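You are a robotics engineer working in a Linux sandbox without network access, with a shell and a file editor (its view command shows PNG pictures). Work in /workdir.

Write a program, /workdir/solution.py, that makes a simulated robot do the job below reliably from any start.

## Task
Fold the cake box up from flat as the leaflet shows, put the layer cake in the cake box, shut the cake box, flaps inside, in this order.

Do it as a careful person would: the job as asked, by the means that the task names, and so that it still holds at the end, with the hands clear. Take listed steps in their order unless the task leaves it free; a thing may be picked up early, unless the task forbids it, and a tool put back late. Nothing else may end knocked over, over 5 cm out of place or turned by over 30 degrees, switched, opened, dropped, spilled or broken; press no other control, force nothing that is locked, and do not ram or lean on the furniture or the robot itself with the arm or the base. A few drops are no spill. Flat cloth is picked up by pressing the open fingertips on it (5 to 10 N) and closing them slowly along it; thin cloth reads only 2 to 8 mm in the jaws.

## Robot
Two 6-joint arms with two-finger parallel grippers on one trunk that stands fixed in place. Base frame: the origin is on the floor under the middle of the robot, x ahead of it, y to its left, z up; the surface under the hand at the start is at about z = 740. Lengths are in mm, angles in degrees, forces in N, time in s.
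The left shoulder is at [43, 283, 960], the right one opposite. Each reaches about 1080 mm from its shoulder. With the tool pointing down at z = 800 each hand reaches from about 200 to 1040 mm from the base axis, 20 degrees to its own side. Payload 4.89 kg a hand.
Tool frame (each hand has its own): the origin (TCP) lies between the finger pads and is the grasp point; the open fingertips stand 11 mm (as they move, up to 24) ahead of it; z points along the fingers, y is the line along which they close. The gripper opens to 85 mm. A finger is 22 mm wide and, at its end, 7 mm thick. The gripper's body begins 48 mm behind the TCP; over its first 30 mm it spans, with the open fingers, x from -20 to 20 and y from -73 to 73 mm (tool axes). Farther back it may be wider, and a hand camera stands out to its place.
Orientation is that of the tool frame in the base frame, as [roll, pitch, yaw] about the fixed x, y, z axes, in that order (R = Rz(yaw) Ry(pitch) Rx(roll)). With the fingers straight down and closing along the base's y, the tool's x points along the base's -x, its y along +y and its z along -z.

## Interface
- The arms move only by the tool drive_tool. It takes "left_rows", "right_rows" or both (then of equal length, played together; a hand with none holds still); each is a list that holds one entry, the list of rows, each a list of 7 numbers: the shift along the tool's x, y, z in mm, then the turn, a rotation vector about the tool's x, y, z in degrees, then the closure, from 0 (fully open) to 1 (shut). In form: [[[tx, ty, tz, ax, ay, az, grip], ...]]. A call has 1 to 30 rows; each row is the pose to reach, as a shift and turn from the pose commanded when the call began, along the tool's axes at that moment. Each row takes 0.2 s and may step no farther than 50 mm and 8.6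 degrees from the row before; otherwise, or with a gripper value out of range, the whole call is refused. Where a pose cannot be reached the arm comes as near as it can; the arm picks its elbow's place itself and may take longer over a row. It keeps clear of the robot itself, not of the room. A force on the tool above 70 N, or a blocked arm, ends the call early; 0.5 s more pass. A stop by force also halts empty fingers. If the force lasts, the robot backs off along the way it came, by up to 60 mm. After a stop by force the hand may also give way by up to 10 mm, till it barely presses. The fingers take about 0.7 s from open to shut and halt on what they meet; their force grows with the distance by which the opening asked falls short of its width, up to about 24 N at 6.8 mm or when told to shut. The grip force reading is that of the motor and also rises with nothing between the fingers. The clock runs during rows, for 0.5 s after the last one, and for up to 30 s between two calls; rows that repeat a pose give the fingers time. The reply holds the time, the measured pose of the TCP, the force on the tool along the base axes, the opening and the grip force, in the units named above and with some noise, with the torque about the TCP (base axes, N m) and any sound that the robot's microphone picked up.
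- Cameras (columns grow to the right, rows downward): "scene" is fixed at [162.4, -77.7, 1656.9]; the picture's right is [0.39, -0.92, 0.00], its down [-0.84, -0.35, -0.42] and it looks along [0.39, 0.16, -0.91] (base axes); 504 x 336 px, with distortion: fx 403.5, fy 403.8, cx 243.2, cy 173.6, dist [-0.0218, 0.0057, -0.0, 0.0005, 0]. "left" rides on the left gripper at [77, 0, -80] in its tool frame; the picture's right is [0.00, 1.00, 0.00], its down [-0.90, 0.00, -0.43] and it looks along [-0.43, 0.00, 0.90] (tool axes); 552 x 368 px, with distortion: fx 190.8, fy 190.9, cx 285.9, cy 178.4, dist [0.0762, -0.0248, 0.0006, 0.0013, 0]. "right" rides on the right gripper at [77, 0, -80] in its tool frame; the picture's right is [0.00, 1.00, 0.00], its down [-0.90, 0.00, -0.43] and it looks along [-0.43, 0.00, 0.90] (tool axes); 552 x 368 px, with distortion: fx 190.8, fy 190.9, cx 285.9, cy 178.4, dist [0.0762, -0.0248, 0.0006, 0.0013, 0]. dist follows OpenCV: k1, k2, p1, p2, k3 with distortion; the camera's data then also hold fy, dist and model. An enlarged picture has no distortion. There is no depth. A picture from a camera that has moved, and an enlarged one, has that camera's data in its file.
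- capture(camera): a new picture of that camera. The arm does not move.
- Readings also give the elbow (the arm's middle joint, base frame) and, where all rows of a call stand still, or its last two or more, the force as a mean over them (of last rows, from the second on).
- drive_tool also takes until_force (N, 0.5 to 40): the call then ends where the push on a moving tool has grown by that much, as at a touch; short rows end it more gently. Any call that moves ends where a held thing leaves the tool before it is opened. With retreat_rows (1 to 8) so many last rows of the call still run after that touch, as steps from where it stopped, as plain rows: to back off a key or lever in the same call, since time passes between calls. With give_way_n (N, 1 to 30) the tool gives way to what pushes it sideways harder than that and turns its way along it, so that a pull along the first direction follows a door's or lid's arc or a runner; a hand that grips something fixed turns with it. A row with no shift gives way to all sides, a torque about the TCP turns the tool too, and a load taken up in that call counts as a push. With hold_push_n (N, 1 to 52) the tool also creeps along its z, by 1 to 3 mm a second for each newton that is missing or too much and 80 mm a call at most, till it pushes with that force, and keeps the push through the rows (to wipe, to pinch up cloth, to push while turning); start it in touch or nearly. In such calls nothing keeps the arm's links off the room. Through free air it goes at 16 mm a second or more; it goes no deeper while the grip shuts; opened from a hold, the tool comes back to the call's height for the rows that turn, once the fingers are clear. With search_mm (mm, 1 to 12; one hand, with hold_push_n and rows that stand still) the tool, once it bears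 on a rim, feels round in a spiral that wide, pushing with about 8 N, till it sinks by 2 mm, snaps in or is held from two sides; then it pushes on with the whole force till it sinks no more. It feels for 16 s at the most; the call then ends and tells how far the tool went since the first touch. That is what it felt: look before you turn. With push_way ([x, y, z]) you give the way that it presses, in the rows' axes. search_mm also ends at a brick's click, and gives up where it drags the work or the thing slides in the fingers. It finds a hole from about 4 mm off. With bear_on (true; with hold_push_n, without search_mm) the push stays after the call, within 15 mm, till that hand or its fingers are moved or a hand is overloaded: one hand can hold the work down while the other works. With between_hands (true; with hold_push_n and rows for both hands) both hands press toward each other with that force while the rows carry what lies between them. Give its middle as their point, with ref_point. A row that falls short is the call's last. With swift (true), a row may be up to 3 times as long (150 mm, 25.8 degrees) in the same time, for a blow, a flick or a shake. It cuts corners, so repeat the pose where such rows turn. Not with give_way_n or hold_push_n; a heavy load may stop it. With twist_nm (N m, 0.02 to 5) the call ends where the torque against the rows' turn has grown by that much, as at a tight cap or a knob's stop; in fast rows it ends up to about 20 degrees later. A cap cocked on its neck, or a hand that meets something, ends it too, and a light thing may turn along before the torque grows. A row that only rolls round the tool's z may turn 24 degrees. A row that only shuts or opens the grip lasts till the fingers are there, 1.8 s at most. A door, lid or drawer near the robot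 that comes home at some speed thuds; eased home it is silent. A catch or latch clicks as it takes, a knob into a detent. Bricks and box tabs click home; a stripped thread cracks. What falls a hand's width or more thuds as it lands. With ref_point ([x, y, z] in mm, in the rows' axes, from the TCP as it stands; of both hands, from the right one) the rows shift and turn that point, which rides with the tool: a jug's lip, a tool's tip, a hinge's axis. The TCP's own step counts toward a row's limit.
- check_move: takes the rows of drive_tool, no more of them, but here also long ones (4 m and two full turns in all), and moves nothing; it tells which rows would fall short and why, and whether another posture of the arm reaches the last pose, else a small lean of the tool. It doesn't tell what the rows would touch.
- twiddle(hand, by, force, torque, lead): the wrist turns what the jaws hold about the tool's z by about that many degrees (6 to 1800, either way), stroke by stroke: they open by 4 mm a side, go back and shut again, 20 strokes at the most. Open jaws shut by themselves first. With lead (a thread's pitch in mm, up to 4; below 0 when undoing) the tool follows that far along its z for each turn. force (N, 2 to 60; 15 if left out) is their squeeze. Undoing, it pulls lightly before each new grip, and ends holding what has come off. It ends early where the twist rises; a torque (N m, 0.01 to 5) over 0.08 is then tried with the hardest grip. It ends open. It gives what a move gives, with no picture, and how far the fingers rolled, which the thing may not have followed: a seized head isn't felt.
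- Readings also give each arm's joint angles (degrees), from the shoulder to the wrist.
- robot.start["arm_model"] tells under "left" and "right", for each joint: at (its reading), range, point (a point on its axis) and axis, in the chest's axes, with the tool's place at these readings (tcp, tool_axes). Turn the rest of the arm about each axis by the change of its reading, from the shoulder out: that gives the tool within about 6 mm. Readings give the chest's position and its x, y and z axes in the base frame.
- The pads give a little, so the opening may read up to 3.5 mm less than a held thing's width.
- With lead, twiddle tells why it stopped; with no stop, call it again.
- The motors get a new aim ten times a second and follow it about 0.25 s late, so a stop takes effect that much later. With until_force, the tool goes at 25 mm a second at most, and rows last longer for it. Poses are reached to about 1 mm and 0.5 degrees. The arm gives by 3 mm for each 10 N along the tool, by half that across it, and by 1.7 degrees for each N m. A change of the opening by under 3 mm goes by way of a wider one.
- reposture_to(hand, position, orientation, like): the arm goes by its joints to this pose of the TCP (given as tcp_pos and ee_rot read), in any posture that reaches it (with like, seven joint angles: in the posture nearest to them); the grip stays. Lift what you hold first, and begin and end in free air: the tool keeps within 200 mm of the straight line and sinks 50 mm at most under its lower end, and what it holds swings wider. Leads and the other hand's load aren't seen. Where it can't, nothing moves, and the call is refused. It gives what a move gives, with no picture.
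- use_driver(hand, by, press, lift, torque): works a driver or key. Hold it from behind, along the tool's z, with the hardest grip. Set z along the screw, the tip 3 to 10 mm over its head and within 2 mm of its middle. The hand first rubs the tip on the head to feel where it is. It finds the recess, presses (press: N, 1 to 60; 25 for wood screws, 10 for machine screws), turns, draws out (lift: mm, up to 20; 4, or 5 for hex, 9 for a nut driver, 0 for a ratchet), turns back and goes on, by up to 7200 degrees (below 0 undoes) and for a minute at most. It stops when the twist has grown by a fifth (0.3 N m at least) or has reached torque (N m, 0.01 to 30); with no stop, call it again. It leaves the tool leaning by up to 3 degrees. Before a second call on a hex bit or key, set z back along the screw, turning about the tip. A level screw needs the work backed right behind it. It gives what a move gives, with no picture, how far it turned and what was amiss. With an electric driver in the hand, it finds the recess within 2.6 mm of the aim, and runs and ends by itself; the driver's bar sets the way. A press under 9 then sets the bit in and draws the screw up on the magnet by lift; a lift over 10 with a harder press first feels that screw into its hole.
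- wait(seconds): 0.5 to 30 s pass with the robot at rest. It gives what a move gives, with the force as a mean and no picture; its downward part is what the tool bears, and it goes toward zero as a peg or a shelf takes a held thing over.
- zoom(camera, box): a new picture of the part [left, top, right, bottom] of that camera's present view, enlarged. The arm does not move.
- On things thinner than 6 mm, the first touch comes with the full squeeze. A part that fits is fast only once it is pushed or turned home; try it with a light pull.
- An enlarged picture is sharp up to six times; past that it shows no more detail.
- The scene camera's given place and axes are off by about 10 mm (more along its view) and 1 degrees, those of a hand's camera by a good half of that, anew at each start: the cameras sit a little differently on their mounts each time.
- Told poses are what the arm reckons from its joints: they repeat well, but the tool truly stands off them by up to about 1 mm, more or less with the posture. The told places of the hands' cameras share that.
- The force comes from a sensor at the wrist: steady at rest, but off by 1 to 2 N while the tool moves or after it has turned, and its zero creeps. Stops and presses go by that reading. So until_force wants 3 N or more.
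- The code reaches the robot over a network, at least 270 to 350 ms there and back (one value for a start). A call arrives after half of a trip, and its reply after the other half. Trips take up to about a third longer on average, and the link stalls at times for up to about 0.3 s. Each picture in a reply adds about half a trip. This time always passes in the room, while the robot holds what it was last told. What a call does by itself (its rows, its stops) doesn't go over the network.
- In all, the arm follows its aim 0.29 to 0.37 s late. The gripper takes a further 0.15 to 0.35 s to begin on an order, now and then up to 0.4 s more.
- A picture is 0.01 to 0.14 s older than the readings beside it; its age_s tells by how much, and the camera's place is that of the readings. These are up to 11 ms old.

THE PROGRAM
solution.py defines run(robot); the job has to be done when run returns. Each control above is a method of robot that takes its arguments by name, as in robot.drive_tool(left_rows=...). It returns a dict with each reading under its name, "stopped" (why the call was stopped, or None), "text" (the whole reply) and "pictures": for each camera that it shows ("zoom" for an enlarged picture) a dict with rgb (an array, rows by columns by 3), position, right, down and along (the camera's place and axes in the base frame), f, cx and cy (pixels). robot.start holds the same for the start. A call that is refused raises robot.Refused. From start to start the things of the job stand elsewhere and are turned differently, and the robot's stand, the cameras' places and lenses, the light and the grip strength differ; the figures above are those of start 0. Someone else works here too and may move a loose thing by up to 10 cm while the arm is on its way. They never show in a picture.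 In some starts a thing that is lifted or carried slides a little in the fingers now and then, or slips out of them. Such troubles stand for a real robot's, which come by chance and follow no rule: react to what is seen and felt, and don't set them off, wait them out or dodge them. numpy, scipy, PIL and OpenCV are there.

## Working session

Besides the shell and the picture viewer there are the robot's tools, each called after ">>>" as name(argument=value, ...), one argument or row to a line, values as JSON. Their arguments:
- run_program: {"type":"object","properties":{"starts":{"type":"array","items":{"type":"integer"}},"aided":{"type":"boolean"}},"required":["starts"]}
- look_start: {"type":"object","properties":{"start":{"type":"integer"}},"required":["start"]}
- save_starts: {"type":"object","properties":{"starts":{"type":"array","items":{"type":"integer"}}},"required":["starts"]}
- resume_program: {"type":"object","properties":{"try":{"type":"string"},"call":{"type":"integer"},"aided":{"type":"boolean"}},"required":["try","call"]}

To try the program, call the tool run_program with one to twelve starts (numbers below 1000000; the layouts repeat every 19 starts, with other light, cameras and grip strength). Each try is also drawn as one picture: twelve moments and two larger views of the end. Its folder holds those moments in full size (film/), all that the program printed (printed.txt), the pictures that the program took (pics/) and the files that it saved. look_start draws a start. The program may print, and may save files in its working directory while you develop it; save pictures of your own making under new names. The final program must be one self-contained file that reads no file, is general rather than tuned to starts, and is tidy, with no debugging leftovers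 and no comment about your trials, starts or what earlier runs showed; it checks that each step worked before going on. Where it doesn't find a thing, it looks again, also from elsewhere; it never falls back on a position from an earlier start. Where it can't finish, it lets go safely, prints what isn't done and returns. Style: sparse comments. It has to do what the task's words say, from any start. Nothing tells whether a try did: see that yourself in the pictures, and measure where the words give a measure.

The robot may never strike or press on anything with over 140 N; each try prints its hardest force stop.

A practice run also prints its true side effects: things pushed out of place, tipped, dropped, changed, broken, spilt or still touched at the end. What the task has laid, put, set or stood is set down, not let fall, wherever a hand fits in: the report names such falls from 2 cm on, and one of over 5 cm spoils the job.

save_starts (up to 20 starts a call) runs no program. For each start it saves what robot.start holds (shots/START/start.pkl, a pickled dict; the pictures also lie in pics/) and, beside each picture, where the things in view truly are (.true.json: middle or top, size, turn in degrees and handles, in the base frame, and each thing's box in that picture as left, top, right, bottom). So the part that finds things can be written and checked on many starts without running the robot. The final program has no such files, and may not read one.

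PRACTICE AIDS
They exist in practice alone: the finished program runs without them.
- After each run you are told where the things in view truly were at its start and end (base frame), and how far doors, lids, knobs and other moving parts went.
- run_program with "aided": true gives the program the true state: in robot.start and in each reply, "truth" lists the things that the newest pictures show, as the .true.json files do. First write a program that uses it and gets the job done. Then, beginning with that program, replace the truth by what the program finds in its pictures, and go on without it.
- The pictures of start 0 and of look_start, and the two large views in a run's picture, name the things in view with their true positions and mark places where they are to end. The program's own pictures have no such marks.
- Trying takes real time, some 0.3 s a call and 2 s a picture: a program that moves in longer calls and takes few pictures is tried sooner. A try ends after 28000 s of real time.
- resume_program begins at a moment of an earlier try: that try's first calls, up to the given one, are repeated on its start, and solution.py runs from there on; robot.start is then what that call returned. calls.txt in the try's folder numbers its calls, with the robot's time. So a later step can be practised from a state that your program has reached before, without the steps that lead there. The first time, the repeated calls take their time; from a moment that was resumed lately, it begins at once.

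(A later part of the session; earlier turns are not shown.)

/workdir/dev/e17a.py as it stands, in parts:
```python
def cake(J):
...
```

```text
truly, at the end (base frame, mm): cake box inside top [765.0, 133.0, 742.0], turned 81.0 degrees; cake box lid middle [764.0, 133.0, 782.0], turned to 89.5 degrees (shut 90.0, open 0.0); cake box left lid wing middle [752.0, 46.0, 767.0], turned to 87.3 degrees (shut 90.0, open 0.0); cake box right lid wing middle [780.0, 220.0, 767.0], turned to 87.3 degrees (shut 90.0, open 0.0); cake box left side middle [752.0, 43.0, 762.0], turned to 89.0 degrees (shut 90.0, open 0.0); cake box right side middle [781.0, 223.0, 762.0], turned to 89.0 degrees (shut 90.0, open 0.0); cake box wall top middle [813.0, 125.0, 783.0], turned to 87.0 degrees (shut 90.0, open 0.0); cake box back wall middle [718.0, 141.0, 762.0], turned to 91.2 degrees (shut 90.0, open 0.0); cake box inner wall middle [810.0, 126.0, 763.0], turned to 92.0 degrees (shut 90.0, open 0.0); cake box front wall middle [815.0, 125.0, 762.0], turned to 89.3 degrees (shut 90.0, open 0.0); cake board middle [625.0, -81.0, 746.0], turned -53.0 degrees; box leaflet middle [1043.0, -116.0, 873.0], turned -136.0 degrees
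truly, parts that move: cake box inner wall turns from 90 (shut) to 0 (open) degrees: -0 at the start, -0 to 148.3 on the way, 92 at the end; cake box wall top turns from 90 (shut) to 0 (open) degrees: -0 at the start, -0 to 89.2 on the way, 87 at the end; cake box front wall turns from 90 (shut) to 0 (open) degrees: -0 at the start, -0.1 to 90.7 on the way, 89.3 at the end; cake box right front ear turns from 90 (shut) to 0 (open) degrees: -0 at the start, -38.1 to 141.7 on the way, 89.5 at the end; cake box left front ear turns from 90 (shut) to 0 (open) degrees: -0 at the start, -35.2 to 144.9 on the way, 89.5 at the end; cake box right side turns from 90 (shut) to 0 (open) degrees: -0 at the start, -0.1 to 153.9 on the way, 89 at the end; cake box right lid wing turns from 90 (shut) to 0 (open) degrees: 0 at the start, -3.4 to 101.6 on the way, 87.3 at the end; cake box left side turns from 90 (shut) to 0 (open) degrees: -0 at the start, -0 to 153.2 on the way, 89 at the end
The box is folded up and shut, with the cake in it.

start 2351: the program ran to its end; ended at 509 s after 275 calls; force stops 0; side effects: none; picture: runs/085_start2351/film.png
truly, at the start (base frame, mm): cake box middle [496.0, 174.0, 741.0], turned 7.0 degrees; layer cake middle [481.0, -179.0, 767.0], turned -3.0 degrees; cake box inside top [496.0, 175.0, 742.0], turned 7.0 degrees; cake board middle [481.0, -179.0, 746.0], turned -7.0 degrees; cake box right lid wing middle [581.0, 325.0, 741.0], turned to 0.0 degrees (shut 90.0, open 0.0); cake box lid middle [480.0, 310.0, 741.0], turned to 0.0 degrees (shut 90.0, open 0.0); box leaflet middle [765.0, 216.0, 873.0], turned -98.0 degrees; cake box back wall middle [488.0, 244.0, 741.0], turned to 0.0 degrees (shut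 90.0, open 0.0); cake box lid flap middle [472.0, 373.0, 741.0], turned to 0.0 degrees (shut 90.0, open 0.0); cake box right side middle [607.0, 187.0, 741.0], turned to -0.0 degrees (shut 90.0, open 0.0); cake box inner wall middle [510.0, 58.0, 741.0], turned to -0.0 degrees (shut 90.0, open 0.0); cake box left lid wing middle [377.0, 301.0, 741.0], turned to 0.0 degrees (shut 90.0, open 0.0); cake box wall top middle [508.0, 80.0, 741.0], turned to -0.0 degrees (shut 90.0, open 0.0); cake box right front ear middle [616.0, 114.0, 741.0], turned to -0.0 degrees (shut 90.0, open 0.0); cake box front wall middle [505.0, 104.0, 741.0], turned to -0.0 degrees (shut 90.0, open 0.0); cake box left side middle [385.0, 160.0, 741.0], turned to -0.0 degrees (shut 90.0, open 0.0)
truly, at the end (base frame, mm): cake box inside top [452.0, 76.0, 742.0], turned 92.0 degrees; cake box lid middle [450.0, 76.0, 782.0], turned to 89.8 degrees (shut 90.0, open 0.0); cake box right lid wing middle [450.0, 164.0, 767.0], turned to 87.3 degrees (shut 90.0, open 0.0); cake box left lid wing middle [455.0, -12.0, 767.0], turned to 87.3 degrees (shut 90.0, open 0.0); cake box right side middle [450.0, 168.0, 762.0], turned to 89.0 degrees (shut 90.0, open 0.0); cake box left side middle [456.0, -15.0, 762.0], turned to 89.0 degrees (shut 90.0, open 0.0); cake box wall top middle [501.0, 78.0, 783.0], turned to 87.4 degrees (shut 90.0, open 0.0); cake box back wall middle [404.0, 75.0, 762.0], turned to 91.2 degrees (shut 90.0, open 0.0); cake box inner wall middle [498.0, 78.0, 763.0], turned to 91.6 degrees (shut 90.0, open 0.0); cake box front wall middle [503.0, 78.0, 762.0], turned to 89.3 degrees (shut 90.0, open 0.0); cake board middle [481.0, -179.0, 746.0], turned -7.0 degrees;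 box leaflet middle [765.0, 216.0, 873.0], turned -98.0 degrees
truly, parts that move: cake box right lid wing turns from 90 (shut) to 0 (open) degrees: 0 at the start, 0 to 98.9 on the way, 87.3 at the end; cake box lid turns from 90 (shut) to 0 (open) degrees: 0 at the start, 0 to 98.3 on the way, 89.8 at the end; cake box back wall turns from 90 (shut) to 0 (open) degrees: 0 at the start, -0.9 to 92.1 on the way, 91.2 at the end; cake box lid flap turns from 90 (shut) to 0 (open) degrees: 0 at the start, -6.5 to 158.1 on the way, 90.7 at the end; cake box right side turns from 90 (shut) to 0 (open) degrees: -0 at the start, -0 to 155.8 on the way, 89 at the end; cake box inner wall turns from 90 (shut) to 0 (open) degrees: -0 at the start, -0 to 145.8 on the way, 91.6 at the end; cake box left lid wing turns from 90 (shut) to 0 (open) degrees: 0 at the start, 0 to 95.5 on the way, 87.3 at the end; cake box wall top turns from 90 (shut) to 0 (open) degrees: -0 at the start, -0 to 89.5 on the way, 87.4 at the end
The box is folded up and shut, with the cake in it.

start 2352: the program ran to its end; ended at 540 s after 279 calls; force stops 0; side effects: none; picture: runs/085_start2352/film.png
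truly, at the start (base frame, mm): cake box middle [801.0, 126.0, 741.0], turned -23.0 degrees; layer cake middle [673.0, -142.0, 767.0], turned -156.0 degrees; cake box inside top [802.0, 127.0, 742.0], turned -23.0 degrees; cake board middle [673.0, -142.0, 746.0], turned -160.0 degrees; cake box left lid wing middle [760.0, 295.0, 741.0], turned to 0.0 degrees (shut 90.0, open 0.0); cake box left side middle [698.0, 169.0, 741.0], turned to -0.0 degrees (shut 90.0, open 0.0); cake box lid flap middle [878.0, 311.0, 741.0], turned to 0.0 degrees (shut 90.0, open 0.0); cake box lid middle [854.0, 253.0, 741.0], turned to 0.0 degrees (shut 90.0, open 0.0); cake box back wall middle [828.0, 191.0, 741.0], turned to 0.0 degrees (shut 90.0, open 0.0); cake box inner wall middle [756.0, 17.0, 741.0], turned to -0.0 degrees (shut 90.0, open 0.0); cake box wall top middle [765.0, 39.0, 741.0], turned to -0.0 degrees (shut 90.0, open 0.0); cake box left front ear middle [670.0, 100.0, 741.0], turned to -0.0 degrees (shut 90.0, open 0.0); cake box front wall middle [774.0, 60.0, 741.0], turned to -0.0 degrees (shut 90.0, open 0.0); cake box right lid wing middle [950.0, 216.0, 741.0], turned to 0.0 degrees (shut 90.0, open 0.0); cake box right front ear middle [876.0, 14.0, 741.0], turned to -0.0 degrees (shut 90.0, open 0.0)
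truly, at the end (base frame, mm): cake box inside top [729.0, 126.0, 742.0], turned 109.0 degrees; cake box lid middle [728.0, 125.0, 782.0], turned to 89.7 degrees (shut 90.0, open 0.0); cake box right lid wing middle [702.0, 209.0, 767.0], turned to 87.3 degrees (shut 90.0, open 0.0); cake box left lid wing middle [758.0, 42.0, 767.0], turned to 87.3 degrees (shut 90.0, open 0.0); cake box right side middle [701.0, 213.0, 762.0], turned to 88.9 degrees (shut 90.0, open 0.0); cake box left side middle [759.0, 39.0, 762.0], turned to 88.9 degrees (shut 90.0, open 0.0); cake box wall top middle [775.0, 141.0, 783.0], turned to 85.5 degrees (shut 90.0, open 0.0); cake box back wall middle [684.0, 110.0, 762.0], turned to 91.2 degrees (shut 90.0, open 0.0); cake box inner wall middle [772.0, 140.0, 763.0], turned to 93.5 degrees (shut 90.0, open 0.0); cake box front wall middle [777.0, 142.0, 762.0], turned to 89.3 degrees (shut 90.0, open 0.0); cake board middle [673.0, -142.0, 746.0], turned -160.0 degrees
truly, parts that move: cake box left lid wing turns from 90 (shut) to 0 (open) degrees: 0 at the start, -0.1 to 101.7 on the way, 87.3 at the end; cake box left side turns from 90 (shut) to 0 (open) degrees: -0 at the start, -0 to 154.1 on the way, 88.9 at the end; cake box lid flap turns from 90 (shut) to 0 (open) degrees: 0 at the start, 0 to 154.9 on the way, 90.8 at the end; cake box lid turns from 90 (shut) to 0 (open) degrees: 0 at the start, -0.4 to 91.7 on the way, 89.7 at the end; cake box back wall turns from 90 (shut) to 0 (open) degrees: 0 at the start, -1.8 to 92.1 on the way, 91.2 at the end; cake box inner wall turns from 90 (shut) to 0 (open) degrees: -0 at the start, -0 to 149 on the way, 93.5 at the end; cake box wall top turns from 90 (shut) to 0 (open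) degrees: -0 at the start, -0 to 87.7 on the way, 85.5 at the end; cake box left front ear turns from 90 (shut) to 0 (open) degrees: -0 at the start, -39.5 to 138.9 on the way, 89.5 at the end
The box is folded up and shut, with the cake in it.

start 2353: the program ran to its end; ended at 509 s after 276 calls; force stops 0; side effects: none; picture: runs/085_start2353/film.png
truly, at the start (base frame, mm): cake box middle [429.0, 234.0, 741.0], turned -116.0 degrees; layer cake middle [579.0, -224.0, 767.0], turned 87.0 degrees; cake box inside top [430.0, 234.0, 742.0], turned -116.0 degrees; cake box left lid wing middle [600.0, 266.0, 741.0], turned to 0.0 degrees (shut 90.0, open 0.0); cake board middle [579.0, -224.0, 746.0], turned 83.0 degrees; cake box left side middle [478.0, 335.0, 741.0], turned to -0.0 degrees (shut 90.0, open 0.0); box leaflet middle [759.0, 113.0, 873.0], turned -90.0 degrees; cake box lid middle [553.0, 175.0, 741.0], turned to 0.0 degrees (shut 90.0, open 0.0); cake box lid flap middle [610.0, 147.0, 741.0], turned to 0.0 degrees (shut 90.0, open 0.0); cake box back wall middle [493.0, 204.0, 741.0], turned to 0.0 degrees (shut 90.0, open 0.0); cake box left front ear middle [411.0, 367.0, 741.0], turned to -0.0 degrees (shut 90.0, open 0.0); cake box front wall middle [366.0, 265.0, 741.0], turned to -0.0 degrees (shut 90.0, open 0.0); cake box wall top middle [344.0, 275.0, 741.0], turned to -0.0 degrees (shut 90.0, open 0.0); cake box right lid wing middle [511.0, 81.0, 741.0], turned to 0.0 degrees (shut 90.0, open 0.0); cake box inner wall middle [324.0, 285.0, 741.0], turned to -0.0 degrees (shut 90.0, open 0.0)
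truly, at the end (base frame, mm): cake box inside top [450.0, 70.0, 742.0], turned 93.0 degrees; cake box lid middle [448.0, 70.0, 783.0], turned to 89.2 degrees (shut 90.0, open 0.0); cake box left lid wing middle [455.0, -18.0, 767.0], turned to 87.3 degrees (shut 90.0, open 0.0); cake box right lid wing middle [447.0, 158.0, 767.0], turned to 87.3 degrees (shut 90.0, open 0.0); cake box left side middle [455.0, -22.0, 762.0], turned to 88.9 degrees (shut 90.0, open 0.0); cake box right side middle [447.0, 161.0, 762.0], turned to 88.9 degrees (shut 90.0, open 0.0); cake box wall top middle [499.0, 72.0, 783.0], turned to 85.0 degrees (shut 90.0, open 0.0); cake box back wall middle [402.0, 67.0, 762.0], turned to 91.2 degrees (shut 90.0, open 0.0); cake box inner wall middle [496.0, 72.0, 763.0], turned to 94.0 degrees (shut 90.0, open 0.0); cake box front wall middle [501.0, 72.0, 762.0], turned to 89.3 degrees (shut 90.0, open 0.0); cake board middle [579.0, -224.0, 746.0], turned 83.0 degrees; box leaflet middle [759.0, 113.0, 873.0], turned -90.0 degrees
truly, parts that move: cake box left lid wing turns from 90 (shut) to 0 (open) degrees: 0 at the start, 0 to 103.7 on the way, 87.3 at the end; cake box left side turns from 90 (shut) to 0 (open) degrees: -0 at the start, -0 to 155.9 on the way, 88.9 at the end; cake box lid turns from 90 (shut) to 0 (open) degrees: 0 at the start, 0 to 93.4 on the way, 89.2 at the end; cake box lid flap turns from 90 (shut) to 0 (open) degrees: 0 at the start, -4.3 to 156 on the way, 91.3 at the end; cake box back wall turns from 90 (shut) to 0 (open) degrees: 0 at the start, -0.9 to 92.1 on the way, 91.2 at the end; cake box left front ear turns from 90 (shut) to 0 (open) degrees: -0 at the start, -46 to 146.2 on the way, 89.5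 at the end; cake box front wall turns from 90 (shut) to 0 (open) degrees: -0 at the start, -0.1 to 90.6 on the way, 89.3 at the end; cake box wall top turns from 90 (shut) to 0 (open) degrees: -0 at the start, -0 to 87.2 on the way, 85 at the end
The box is folded up and shut, with the cake in it.

start 2355: the program ran to its end; ended at 515 s after 276 calls; force stops 0; side effects: none; picture: runs/085_start2355/film.png
truly, at the start (base frame, mm): cake box middle [515.0, 159.0, 741.0], turned 94.0 degrees; layer cake middle [536.0, -103.0, 767.0], turned 105.0 degrees; cake box inside top [514.0, 159.0, 742.0], turned 94.0 degrees; cake box right side middle [506.0, 271.0, 741.0], turned to -0.0 degrees (shut 90.0, open 0.0); cake box right front ear middle [580.0, 276.0, 741.0], turned to -0.0 degrees (shut 90.0, open 0.0); cake board middle [536.0, -103.0, 746.0], turned 101.0 degrees; cake box right lid wing middle [367.0, 250.0, 741.0], turned to 0.0 degrees (shut 90.0, open 0.0); cake box front wall middle [586.0, 164.0, 741.0], turned to -0.0 degrees (shut 90.0, open 0.0); cake box wall top middle [609.0, 166.0, 741.0], turned to -0.0 degrees (shut 90.0, open 0.0); cake box back wall middle [445.0, 153.0, 741.0], turned to 0.0 degrees (shut 90.0, open 0.0); cake box inner wall middle [632.0, 168.0, 741.0], turned to -0.0 degrees (shut 90.0, open 0.0); cake box lid middle [378.0, 148.0, 741.0], turned to 0.0 degrees (shut 90.0, open 0.0); box leaflet middle [830.0, 229.0, 873.0], turned -84.0 degrees; cake box left side middle [524.0, 47.0, 741.0], turned to -0.0 degrees (shut 90.0, open 0.0); cake box left front ear middle [598.0, 53.0, 741.0], turned to -0.0 degrees (shut 90.0, open 0.0); cake box lid flap middle [315.0, 143.0, 741.0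], turned to -0.0 degrees (shut 90.0, open 0.0)
truly, at the end (base frame, mm): cake box inside top [537.0, 184.0, 742.0], turned 93.0 degrees; cake box lid middle [536.0, 184.0, 782.0], turned to 89.4 degrees (shut 90.0, open 0.0); cake box right lid wing middle [534.0, 272.0, 767.0], turned to 87.3 degrees (shut 90.0, open 0.0); cake box left lid wing middle [543.0, 96.0, 767.0], turned to 87.3 degrees (shut 90.0, open 0.0); cake box right side middle [534.0, 276.0, 762.0], turned to 88.9 degrees (shut 90.0, open 0.0); cake box left side middle [543.0, 93.0, 762.0], turned to 88.9 degrees (shut 90.0, open 0.0); cake box wall top middle [586.0, 187.0, 783.0], turned to 85.1 degrees (shut 90.0, open 0.0); cake box back wall middle [489.0, 182.0, 762.0], turned to 91.2 degrees (shut 90.0, open 0.0); cake box inner wall middle [583.0, 187.0, 763.0], turned to 93.9 degrees (shut 90.0, open 0.0); cake box front wall middle [588.0, 187.0, 762.0], turned to 89.3 degrees (shut 90.0, open 0.0); cake board middle [536.0, -103.0, 746.0], turned 101.0 degrees; box leaflet middle [830.0, 229.0, 873.0], turned -84.0 degrees
truly, parts that move: cake box right side turns from 90 (shut) to 0 (open) degrees: -0 at the start, -0 to 156 on the way, 88.9 at the end; cake box right front ear turns from 90 (shut) to 0 (open) degrees: -0 at the start, -47.4 to 142 on the way, 89.5 at the end; cake box right lid wing turns from 90 (shut) to 0 (open) degrees: 0 at the start, 0 to 101.2 on the way, 87.3 at the end; cake box front wall turns from 90 (shut) to 0 (open) degrees: -0 at the start, -0.1 to 90.6 on the way, 89.3 at the end; cake box wall top turns from 90 (shut) to 0 (open) degrees: -0 at the start, -0 to 87.3 on the way, 85.1 at the end; cake box back wall turns from 90 (shut)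 to 0 (open) degrees: 0 at the start, -1.1 to 92.1 on the way, 91.2 at the end; cake box inner wall turns from 90 (shut) to 0 (open) degrees: -0 at the start, -0 to 148.1 on the way, 93.9 at the end; cake box lid turns from 90 (shut) to 0 (open) degrees: 0 at the start, 0 to 99.6 on the way, 89.4 at the end
The box is folded up and shut, with the cake in it.

start 2357: the program ran to its end; ended at 539 s after 284 calls; force stops 0; side effects: none; picture: runs/085_start2357/film.png
truly, at the start (base frame, mm): cake box middle [358.0, 244.0, 741.0], turned -68.0 degrees; layer cake middle [419.0, -29.0, 767.0], turned 81.0 degrees; cake box inside top [359.0, 244.0, 742.0], turned -68.0 degrees; cake box left lid wing middle [448.0, 392.0, 741.0], turned to 0.0 degrees (shut 90.0, open 0.0); cake box lid flap middle [543.0, 321.0, 741.0], turned to 0.0 degrees (shut 90.0, open 0.0); cake board middle [419.0, -29.0, 746.0], turned 77.0 degrees; cake box lid middle [485.0, 296.0, 741.0], turned to 0.0 degrees (shut 90.0, open 0.0); box leaflet middle [719.0, 265.0, 873.0], turned -78.0 degrees; cake box back wall middle [423.0, 271.0, 741.0], turned to 0.0 degrees (shut 90.0, open 0.0); cake box right lid wing middle [527.0, 203.0, 741.0], turned to 0.0 degrees (shut 90.0, open 0.0); cake box left side middle [315.0, 348.0, 741.0], turned to -0.0 degrees (shut 90.0, open 0.0); cake box right side middle [400.0, 140.0, 741.0], turned to -0.0 degrees (shut 90.0, open 0.0); cake box right front ear middle [332.0, 112.0, 741.0], turned to -0.0 degrees (shut 90.0, open 0.0); cake box left front ear middle [247.0, 319.0, 741.0], turned to -0.0 degrees (shut 90.0, open 0.0)
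truly, at the end (base frame, mm): cake box inside top [487.0, 182.0, 742.0], turned 83.0 degrees; cake box lid middle [486.0, 182.0, 782.0], turned to 89.3 degrees (shut 90.0, open 0.0); cake box right lid wing middle [499.0, 269.0, 767.0], turned to 87.3 degrees (shut 90.0, open 0.0); cake box left lid wing middle [478.0, 94.0, 767.0], turned to 87.3 degrees (shut 90.0, open 0.0); cake box right side middle [499.0, 272.0, 762.0], turned to 89.0 degrees (shut 90.0, open 0.0); cake box left side middle [478.0, 91.0, 762.0], turned to 89.0 degrees (shut 90.0, open 0.0); cake box wall top middle [536.0, 176.0, 783.0], turned to 87.5 degrees (shut 90.0, open 0.0); cake box back wall middle [440.0, 187.0, 762.0], turned to 91.2 degrees (shut 90.0, open 0.0); cake box inner wall middle [533.0, 176.0, 762.0], turned to 91.5 degrees (shut 90.0, open 0.0); cake box front wall middle [538.0, 176.0, 762.0], turned to 89.3 degrees (shut 90.0, open 0.0); cake board middle [419.0, -29.0, 746.0], turned 77.0 degrees; box leaflet middle [719.0, 265.0, 873.0], turned -78.0 degrees
truly, parts that move: cake box left lid wing turns from 90 (shut) to 0 (open) degrees: 0 at the start, 0 to 102.6 on the way, 87.3 at the end; cake box lid flap turns from 90 (shut) to 0 (open) degrees: 0 at the start, 0 to 155.6 on the way, 91.2 at the end; cake box lid turns from 90 (shut) to 0 (open) degrees: 0 at the start, 0 to 97.4 on the way, 89.3 at the end; cake box back wall turns from 90 (shut) to 0 (open) degrees: 0 at the start, -0.6 to 92.1 on the way, 91.2 at the end; cake box right lid wing turns from 90 (shut) to 0 (open) degrees: 0 at the start, 0 to 97.3 on the way, 87.3 at the end; cake box left side turns from 90 (shut) to 0 (open) degrees: -0 at the start, -0 to 156 on the way, 89 at the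 end; cake box right side turns from 90 (shut) to 0 (open) degrees: -0 at the start, -0 to 155.3 on the way, 89 at the end; cake box right front ear turns from 90 (shut) to 0 (open) degrees: -0 at the start, -43.9 to 144.8 on the way, 89.5 at the end
The box is folded up and shut, with the cake in it.
```

```bash
cd /workdir && cmp solution.py dev/solution_085.py && echo same && wc -l solution.py && ls -d runs/085* && ls runs/085_start2350 runs/085_start2350/film | head -40
```

```text
same
1361 solution.py
runs/085_start2341
runs/085_start2342
runs/085_start2343
runs/085_start2345
runs/085_start2346
runs/085_start2347
runs/085_start2350
runs/085_start2351
runs/085_start2352
runs/085_start2353
runs/085_start2355
runs/085_start2357
runs/085_start2350:
calls.txt
film
film.png
pics
printed.txt
solution.py

runs/085_start2350/film:
00_0s.png
01_30s.png
02_59s.png
03_95s.png
04_121s.png
05_155s.png
06_195s.png
07_247s.png
08_310s.png
09_429s.png
10_535s.png
11_642s.png
```

View /workdir/runs/085_start2350/film.png

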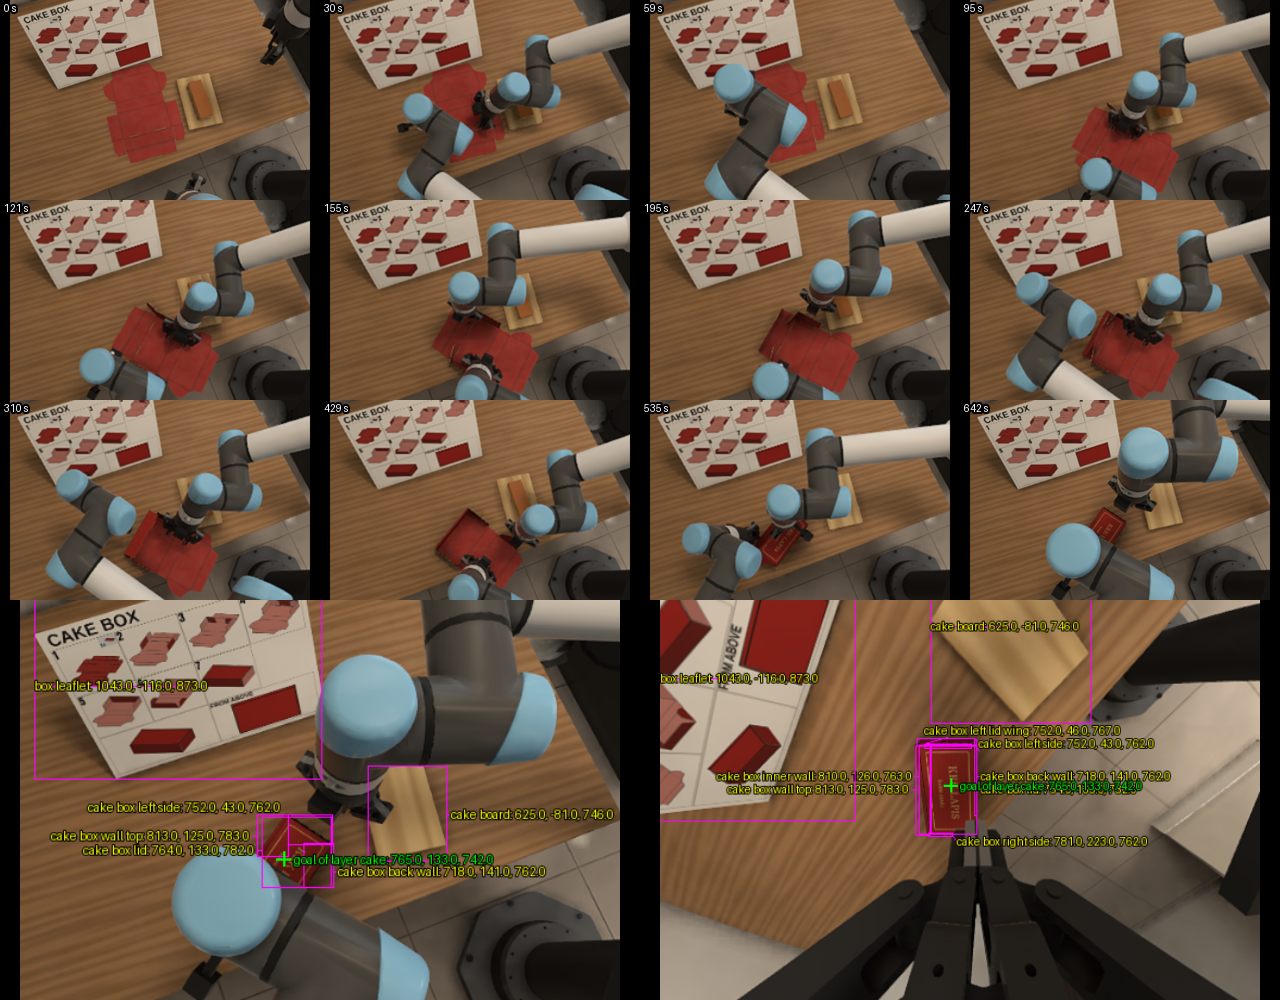

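```bash
cd /workdir && for d in runs/085_start*; do echo "== $d $(wc -l < $d/calls.txt) calls, pics $(ls $d/pics/*.png | wc -l)"; cat $d/printed.txt | tail -5; done; ls runs/085_start2350/pics/*.png | tail -20
```

```text
== runs/085_start2341 280 calls, pics 75
The box is folded up and shut, with the cake in it.
== runs/085_start2342 273 calls, pics 75
The box is folded up and shut, with the cake in it.
== runs/085_start2343 278 calls, pics 75
The box is folded up and shut, with the cake in it.
== runs/085_start2345 274 calls, pics 75
The box is folded up and shut, with the cake in it.
== runs/085_start2346 288 calls, pics 78
The box is folded up and shut, with the cake in it.
== runs/085_start2347 312 calls, pics 81
The box is folded up and shut, with the cake in it.
== runs/085_start2350 324 calls, pics 84
The box is folded up and shut, with the cake in it.
== runs/085_start2351 275 calls, pics 75
The box is folded up and shut, with the cake in it.
== runs/085_start2352 279 calls, pics 75
The box is folded up and shut, with the cake in it.
== runs/085_start2353 276 calls, pics 75
The box is folded up and shut, with the cake in it.
== runs/085_start2355 276 calls, pics 75
The box is folded up and shut, with the cake in it.
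== runs/085_start2357 284 calls, pics 78
The box is folded up and shut, with the cake in it.
runs/085_start2350/pics/294_right.png
runs/085_start2350/pics/296_left.png
runs/085_start2350/pics/299_right.png
runs/085_start2350/pics/301_right.png
runs/085_start2350/pics/304_left.png
runs/085_start2350/pics/306_left.png
runs/085_start2350/pics/312_left.png
runs/085_start2350/pics/313_right.png
runs/085_start2350/pics/316_left.png
runs/085_start2350/pics/317_right.png
runs/085_start2350/pics/332_left.png
runs/085_start2350/pics/333_right.png
runs/085_start2350/pics/336_left.png
runs/085_start2350/pics/337_right.png
runs/085_start2350/pics/347_left.png
runs/085_start2350/pics/348_right.png
runs/085_start2350/pics/351_left.png
runs/085_start2350/pics/352_right.png
runs/085_start2350/pics/369_left.png
runs/085_start2350/pics/370_right.png
```

```bash
cd /workdir && ls runs/085_start2341/pics/*.png | xargs -n1 basename | tr '\n' ' '; echo; grep -n capture runs/085_start2341/calls.txt | tail -45 | cut -c1-120
```

```text
000_left.png 000_right.png 000_scene.png 002_left.png 003_right.png 006_left.png 007_right.png 009_left.png 010_right.png 016_left.png 017_right.png 034_left.png 035_right.png 040_right.png 048_left.png 049_right.png 052_left.png 053_right.png 070_left.png 071_right.png 074_left.png 075_right.png 086_left.png 087_right.png 090_left.png 091_right.png 101_left.png 102_right.png 106_left.png 107_right.png 123_left.png 124_right.png 128_left.png 129_right.png 136_left.png 137_right.png 148_left.png 149_right.png 153_left.png 154_right.png 161_left.png 162_right.png 188_left.png 189_right.png 192_left.png 193_right.png 207_left.png 208_right.png 211_left.png 212_right.png 224_left.png 225_right.png 229_left.png 230_right.png 245_left.png 246_right.png 248_left.png 250_right.png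 253_right.png 256_left.png 258_left.png 264_left.png 265_right.png 268_left.png 269_right.png 284_left.png 285_right.png 289_left.png 290_right.png 299_left.png 300_right.png 304_left.png 305_right.png 321_left.png 322_right.png 
99:99 175.4 s capture
100:100 176.0 s capture
103:103 179.5 s capture
104:104 180.0 s capture
110:110 191.8 s capture
111:111 192.3 s capture
121:121 213.3 s capture
122:122 213.9 s capture
125:125 217.6 s capture
126:126 218.1 s capture
132:132 228.8 s capture
133:133 229.4 s capture
156:156 277.3 s capture
157:157 277.8 s capture
160:160 281.7 s capture
161:161 282.1 s capture
173:173 304.3 s capture
174:174 304.8 s capture
177:177 308.7 s capture
178:178 309.2 s capture
189:189 329.9 s capture
190:190 330.3 s capture
193:193 335.8 s capture
194:194 336.3 s capture
208:208 364.5 s capture
209:209 365.0 s capture
211:211 368.2 s capture
213:213 372.9 s capture
215:215 375.9 s capture
218:218 382.1 s capture
220:220 388.9 s capture
225:225 399.7 s capture
226:226 400.2 s capture
229:229 405.7 s capture
230:230 406.2 s capture
244:244 436.5 s capture
245:245 437.0 s capture
248:248 441.7 s capture
249:249 442.2 s capture
258:258 461.9 s capture
259:259 462.4 s capture
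262:262 468.1 s capture
263:263 468.6 s capture
278:278 524.3 s capture
279:279 524.8 s capture
```

```bash
cd /workdir && cat > /tmp/m.py <<'E'
import glob,cv2,numpy as np,os
ds=sorted(glob.glob('runs/085_start*'))
tiles=[]
for d in ds:
    ps=sorted(glob.glob(d+'/pics/*.png'))
    row=[]
    for p in ps[-2:]:
        im=cv2.imread(p)
        im=im[:300,100:460]
        g=np.clip(110/max(im.mean(),1),1,3)
        im=np.clip(im*g,0,255).astype(np.uint8)
        cv2.putText(im,d[-4:]+' '+os.path.basename(p)[:-4],(4,16),0,.5,(0,255,255),1)
        row.append(im)
    tiles.append(np.hstack(row))
rows=[np.hstack(tiles[i:i+2]) for i in range(0,12,2)]
cv2.imwrite('/tmp/end_a.png',np.vstack(rows[:3]))
cv2.imwrite('/tmp/end_b.png',np.vstack(rows[3:]))
E
python3 /tmp/m.py
```

```text
(no output)
```

View /tmp/end_a.png

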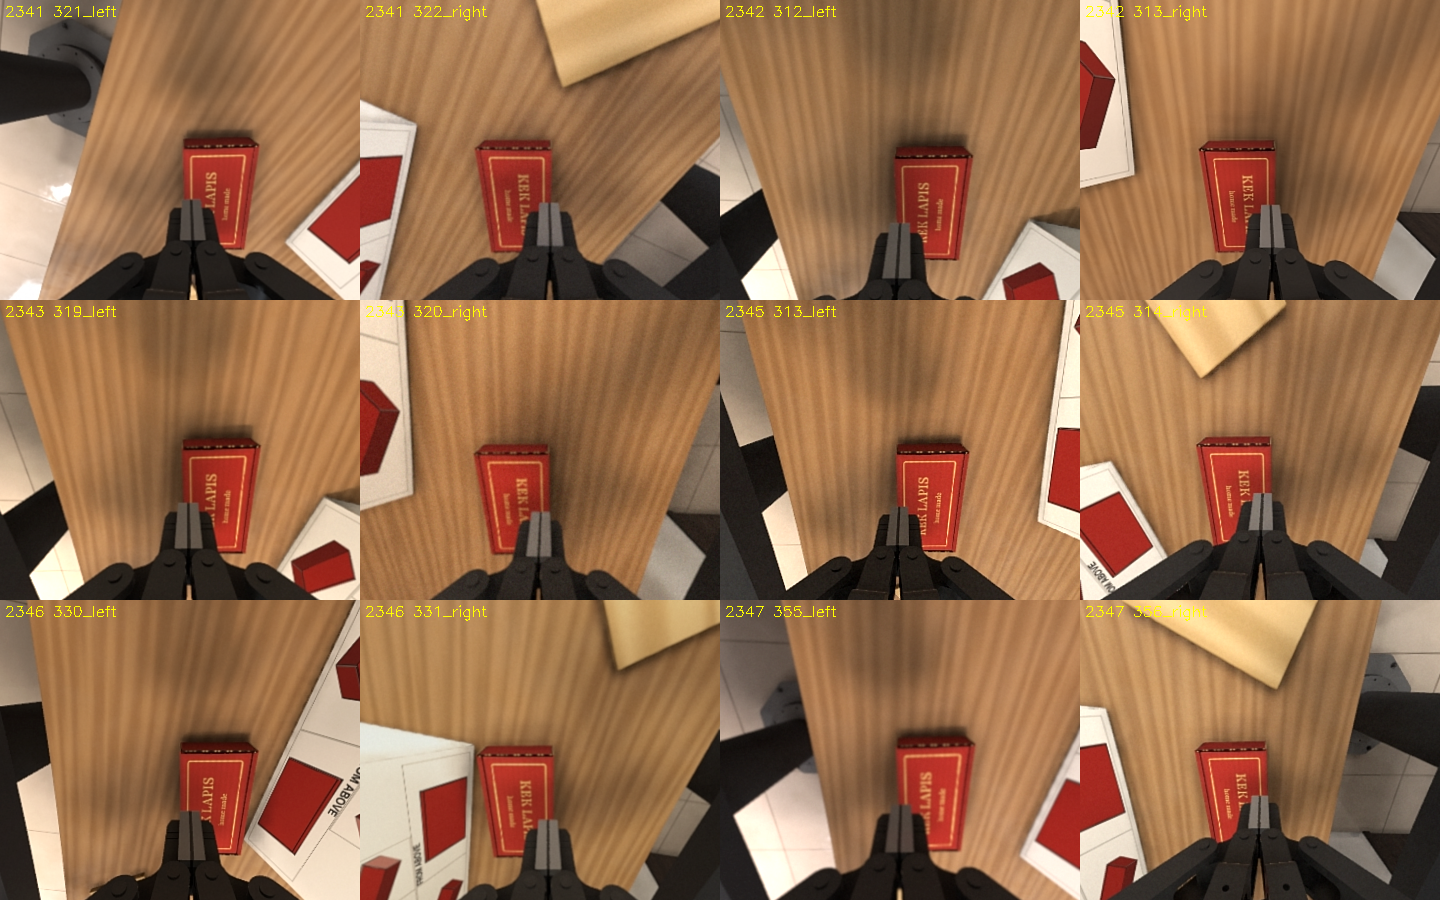

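View /tmp/end_b.png

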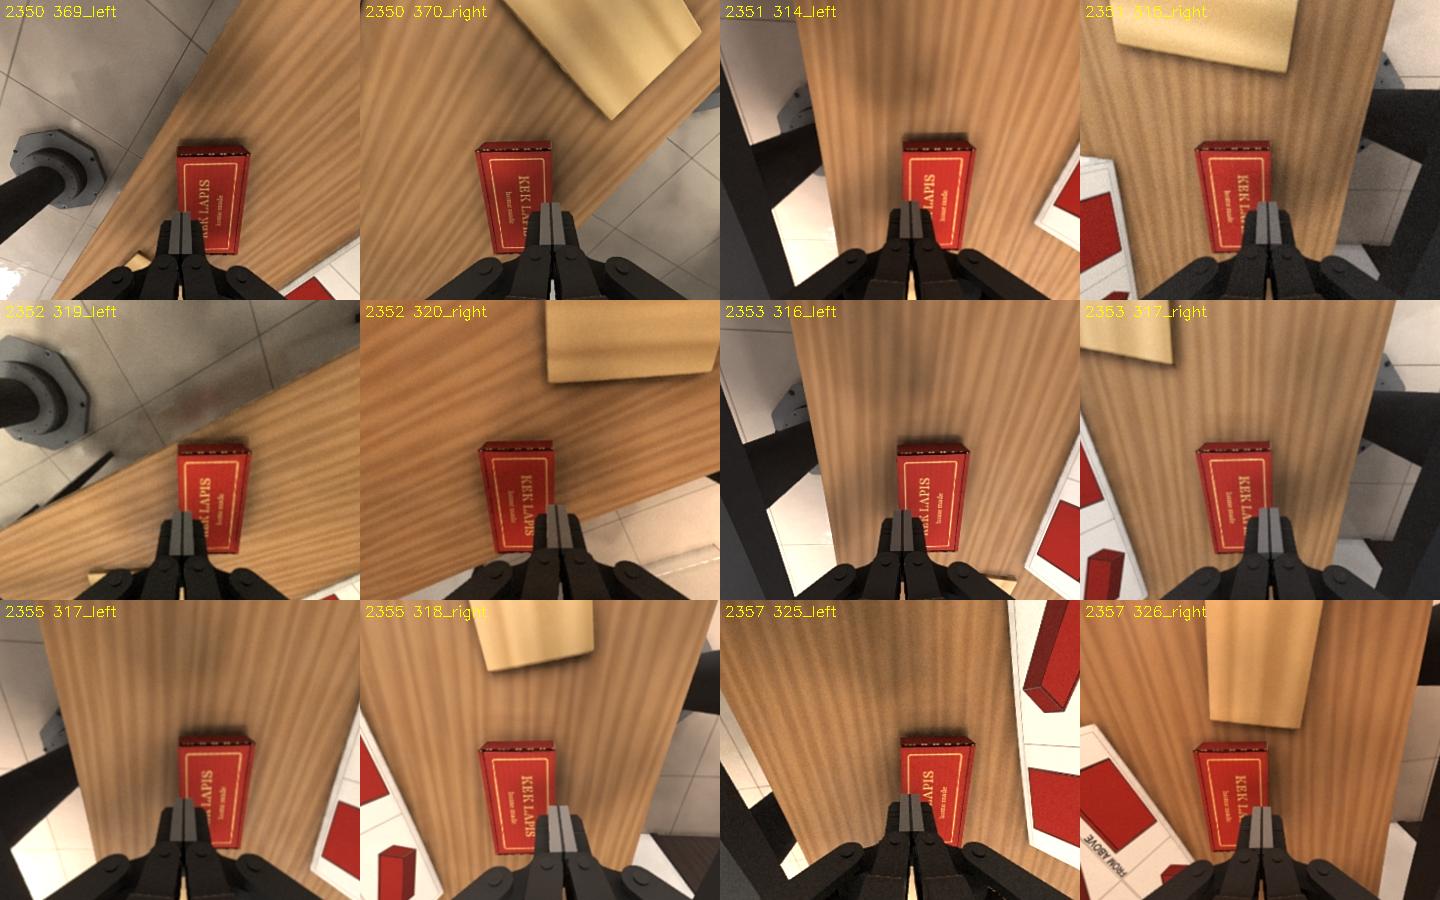

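```bash
cd /workdir && cat > /tmp/m2.py <<'E'
import glob,cv2,numpy as np,os
ds=sorted(glob.glob('runs/085_start*'))
tiles=[]
for d in ds:
    ps=sorted(glob.glob(d+'/pics/*.png'))
    names=[os.path.basename(p)[4:-4] for p in ps]
    k=[i for i in range(len(ps)-2) if names[i:i+3]==['left']*3][-1]
    row=[]
    for p in ps[k+2:k+4]:
        im=cv2.imread(p)[:300,100:460]
        g=np.clip(110/max(im.mean(),1),1,3)
        im=np.clip(im*g,0,255).astype(np.uint8)
        cv2.putText(im,d[-4:]+' '+os.path.basename(p)[:-4],(4,16),0,.5,(0,255,255),1)
        row.append(im)
    tiles.append(np.hstack(row))
rows=[np.hstack(tiles[i:i+2]) for i in range(0,12,2)]
cv2.imwrite('/tmp/cake.png',np.vstack(rows))
E
python3 /tmp/m2.py
```

```text
(no output)
```

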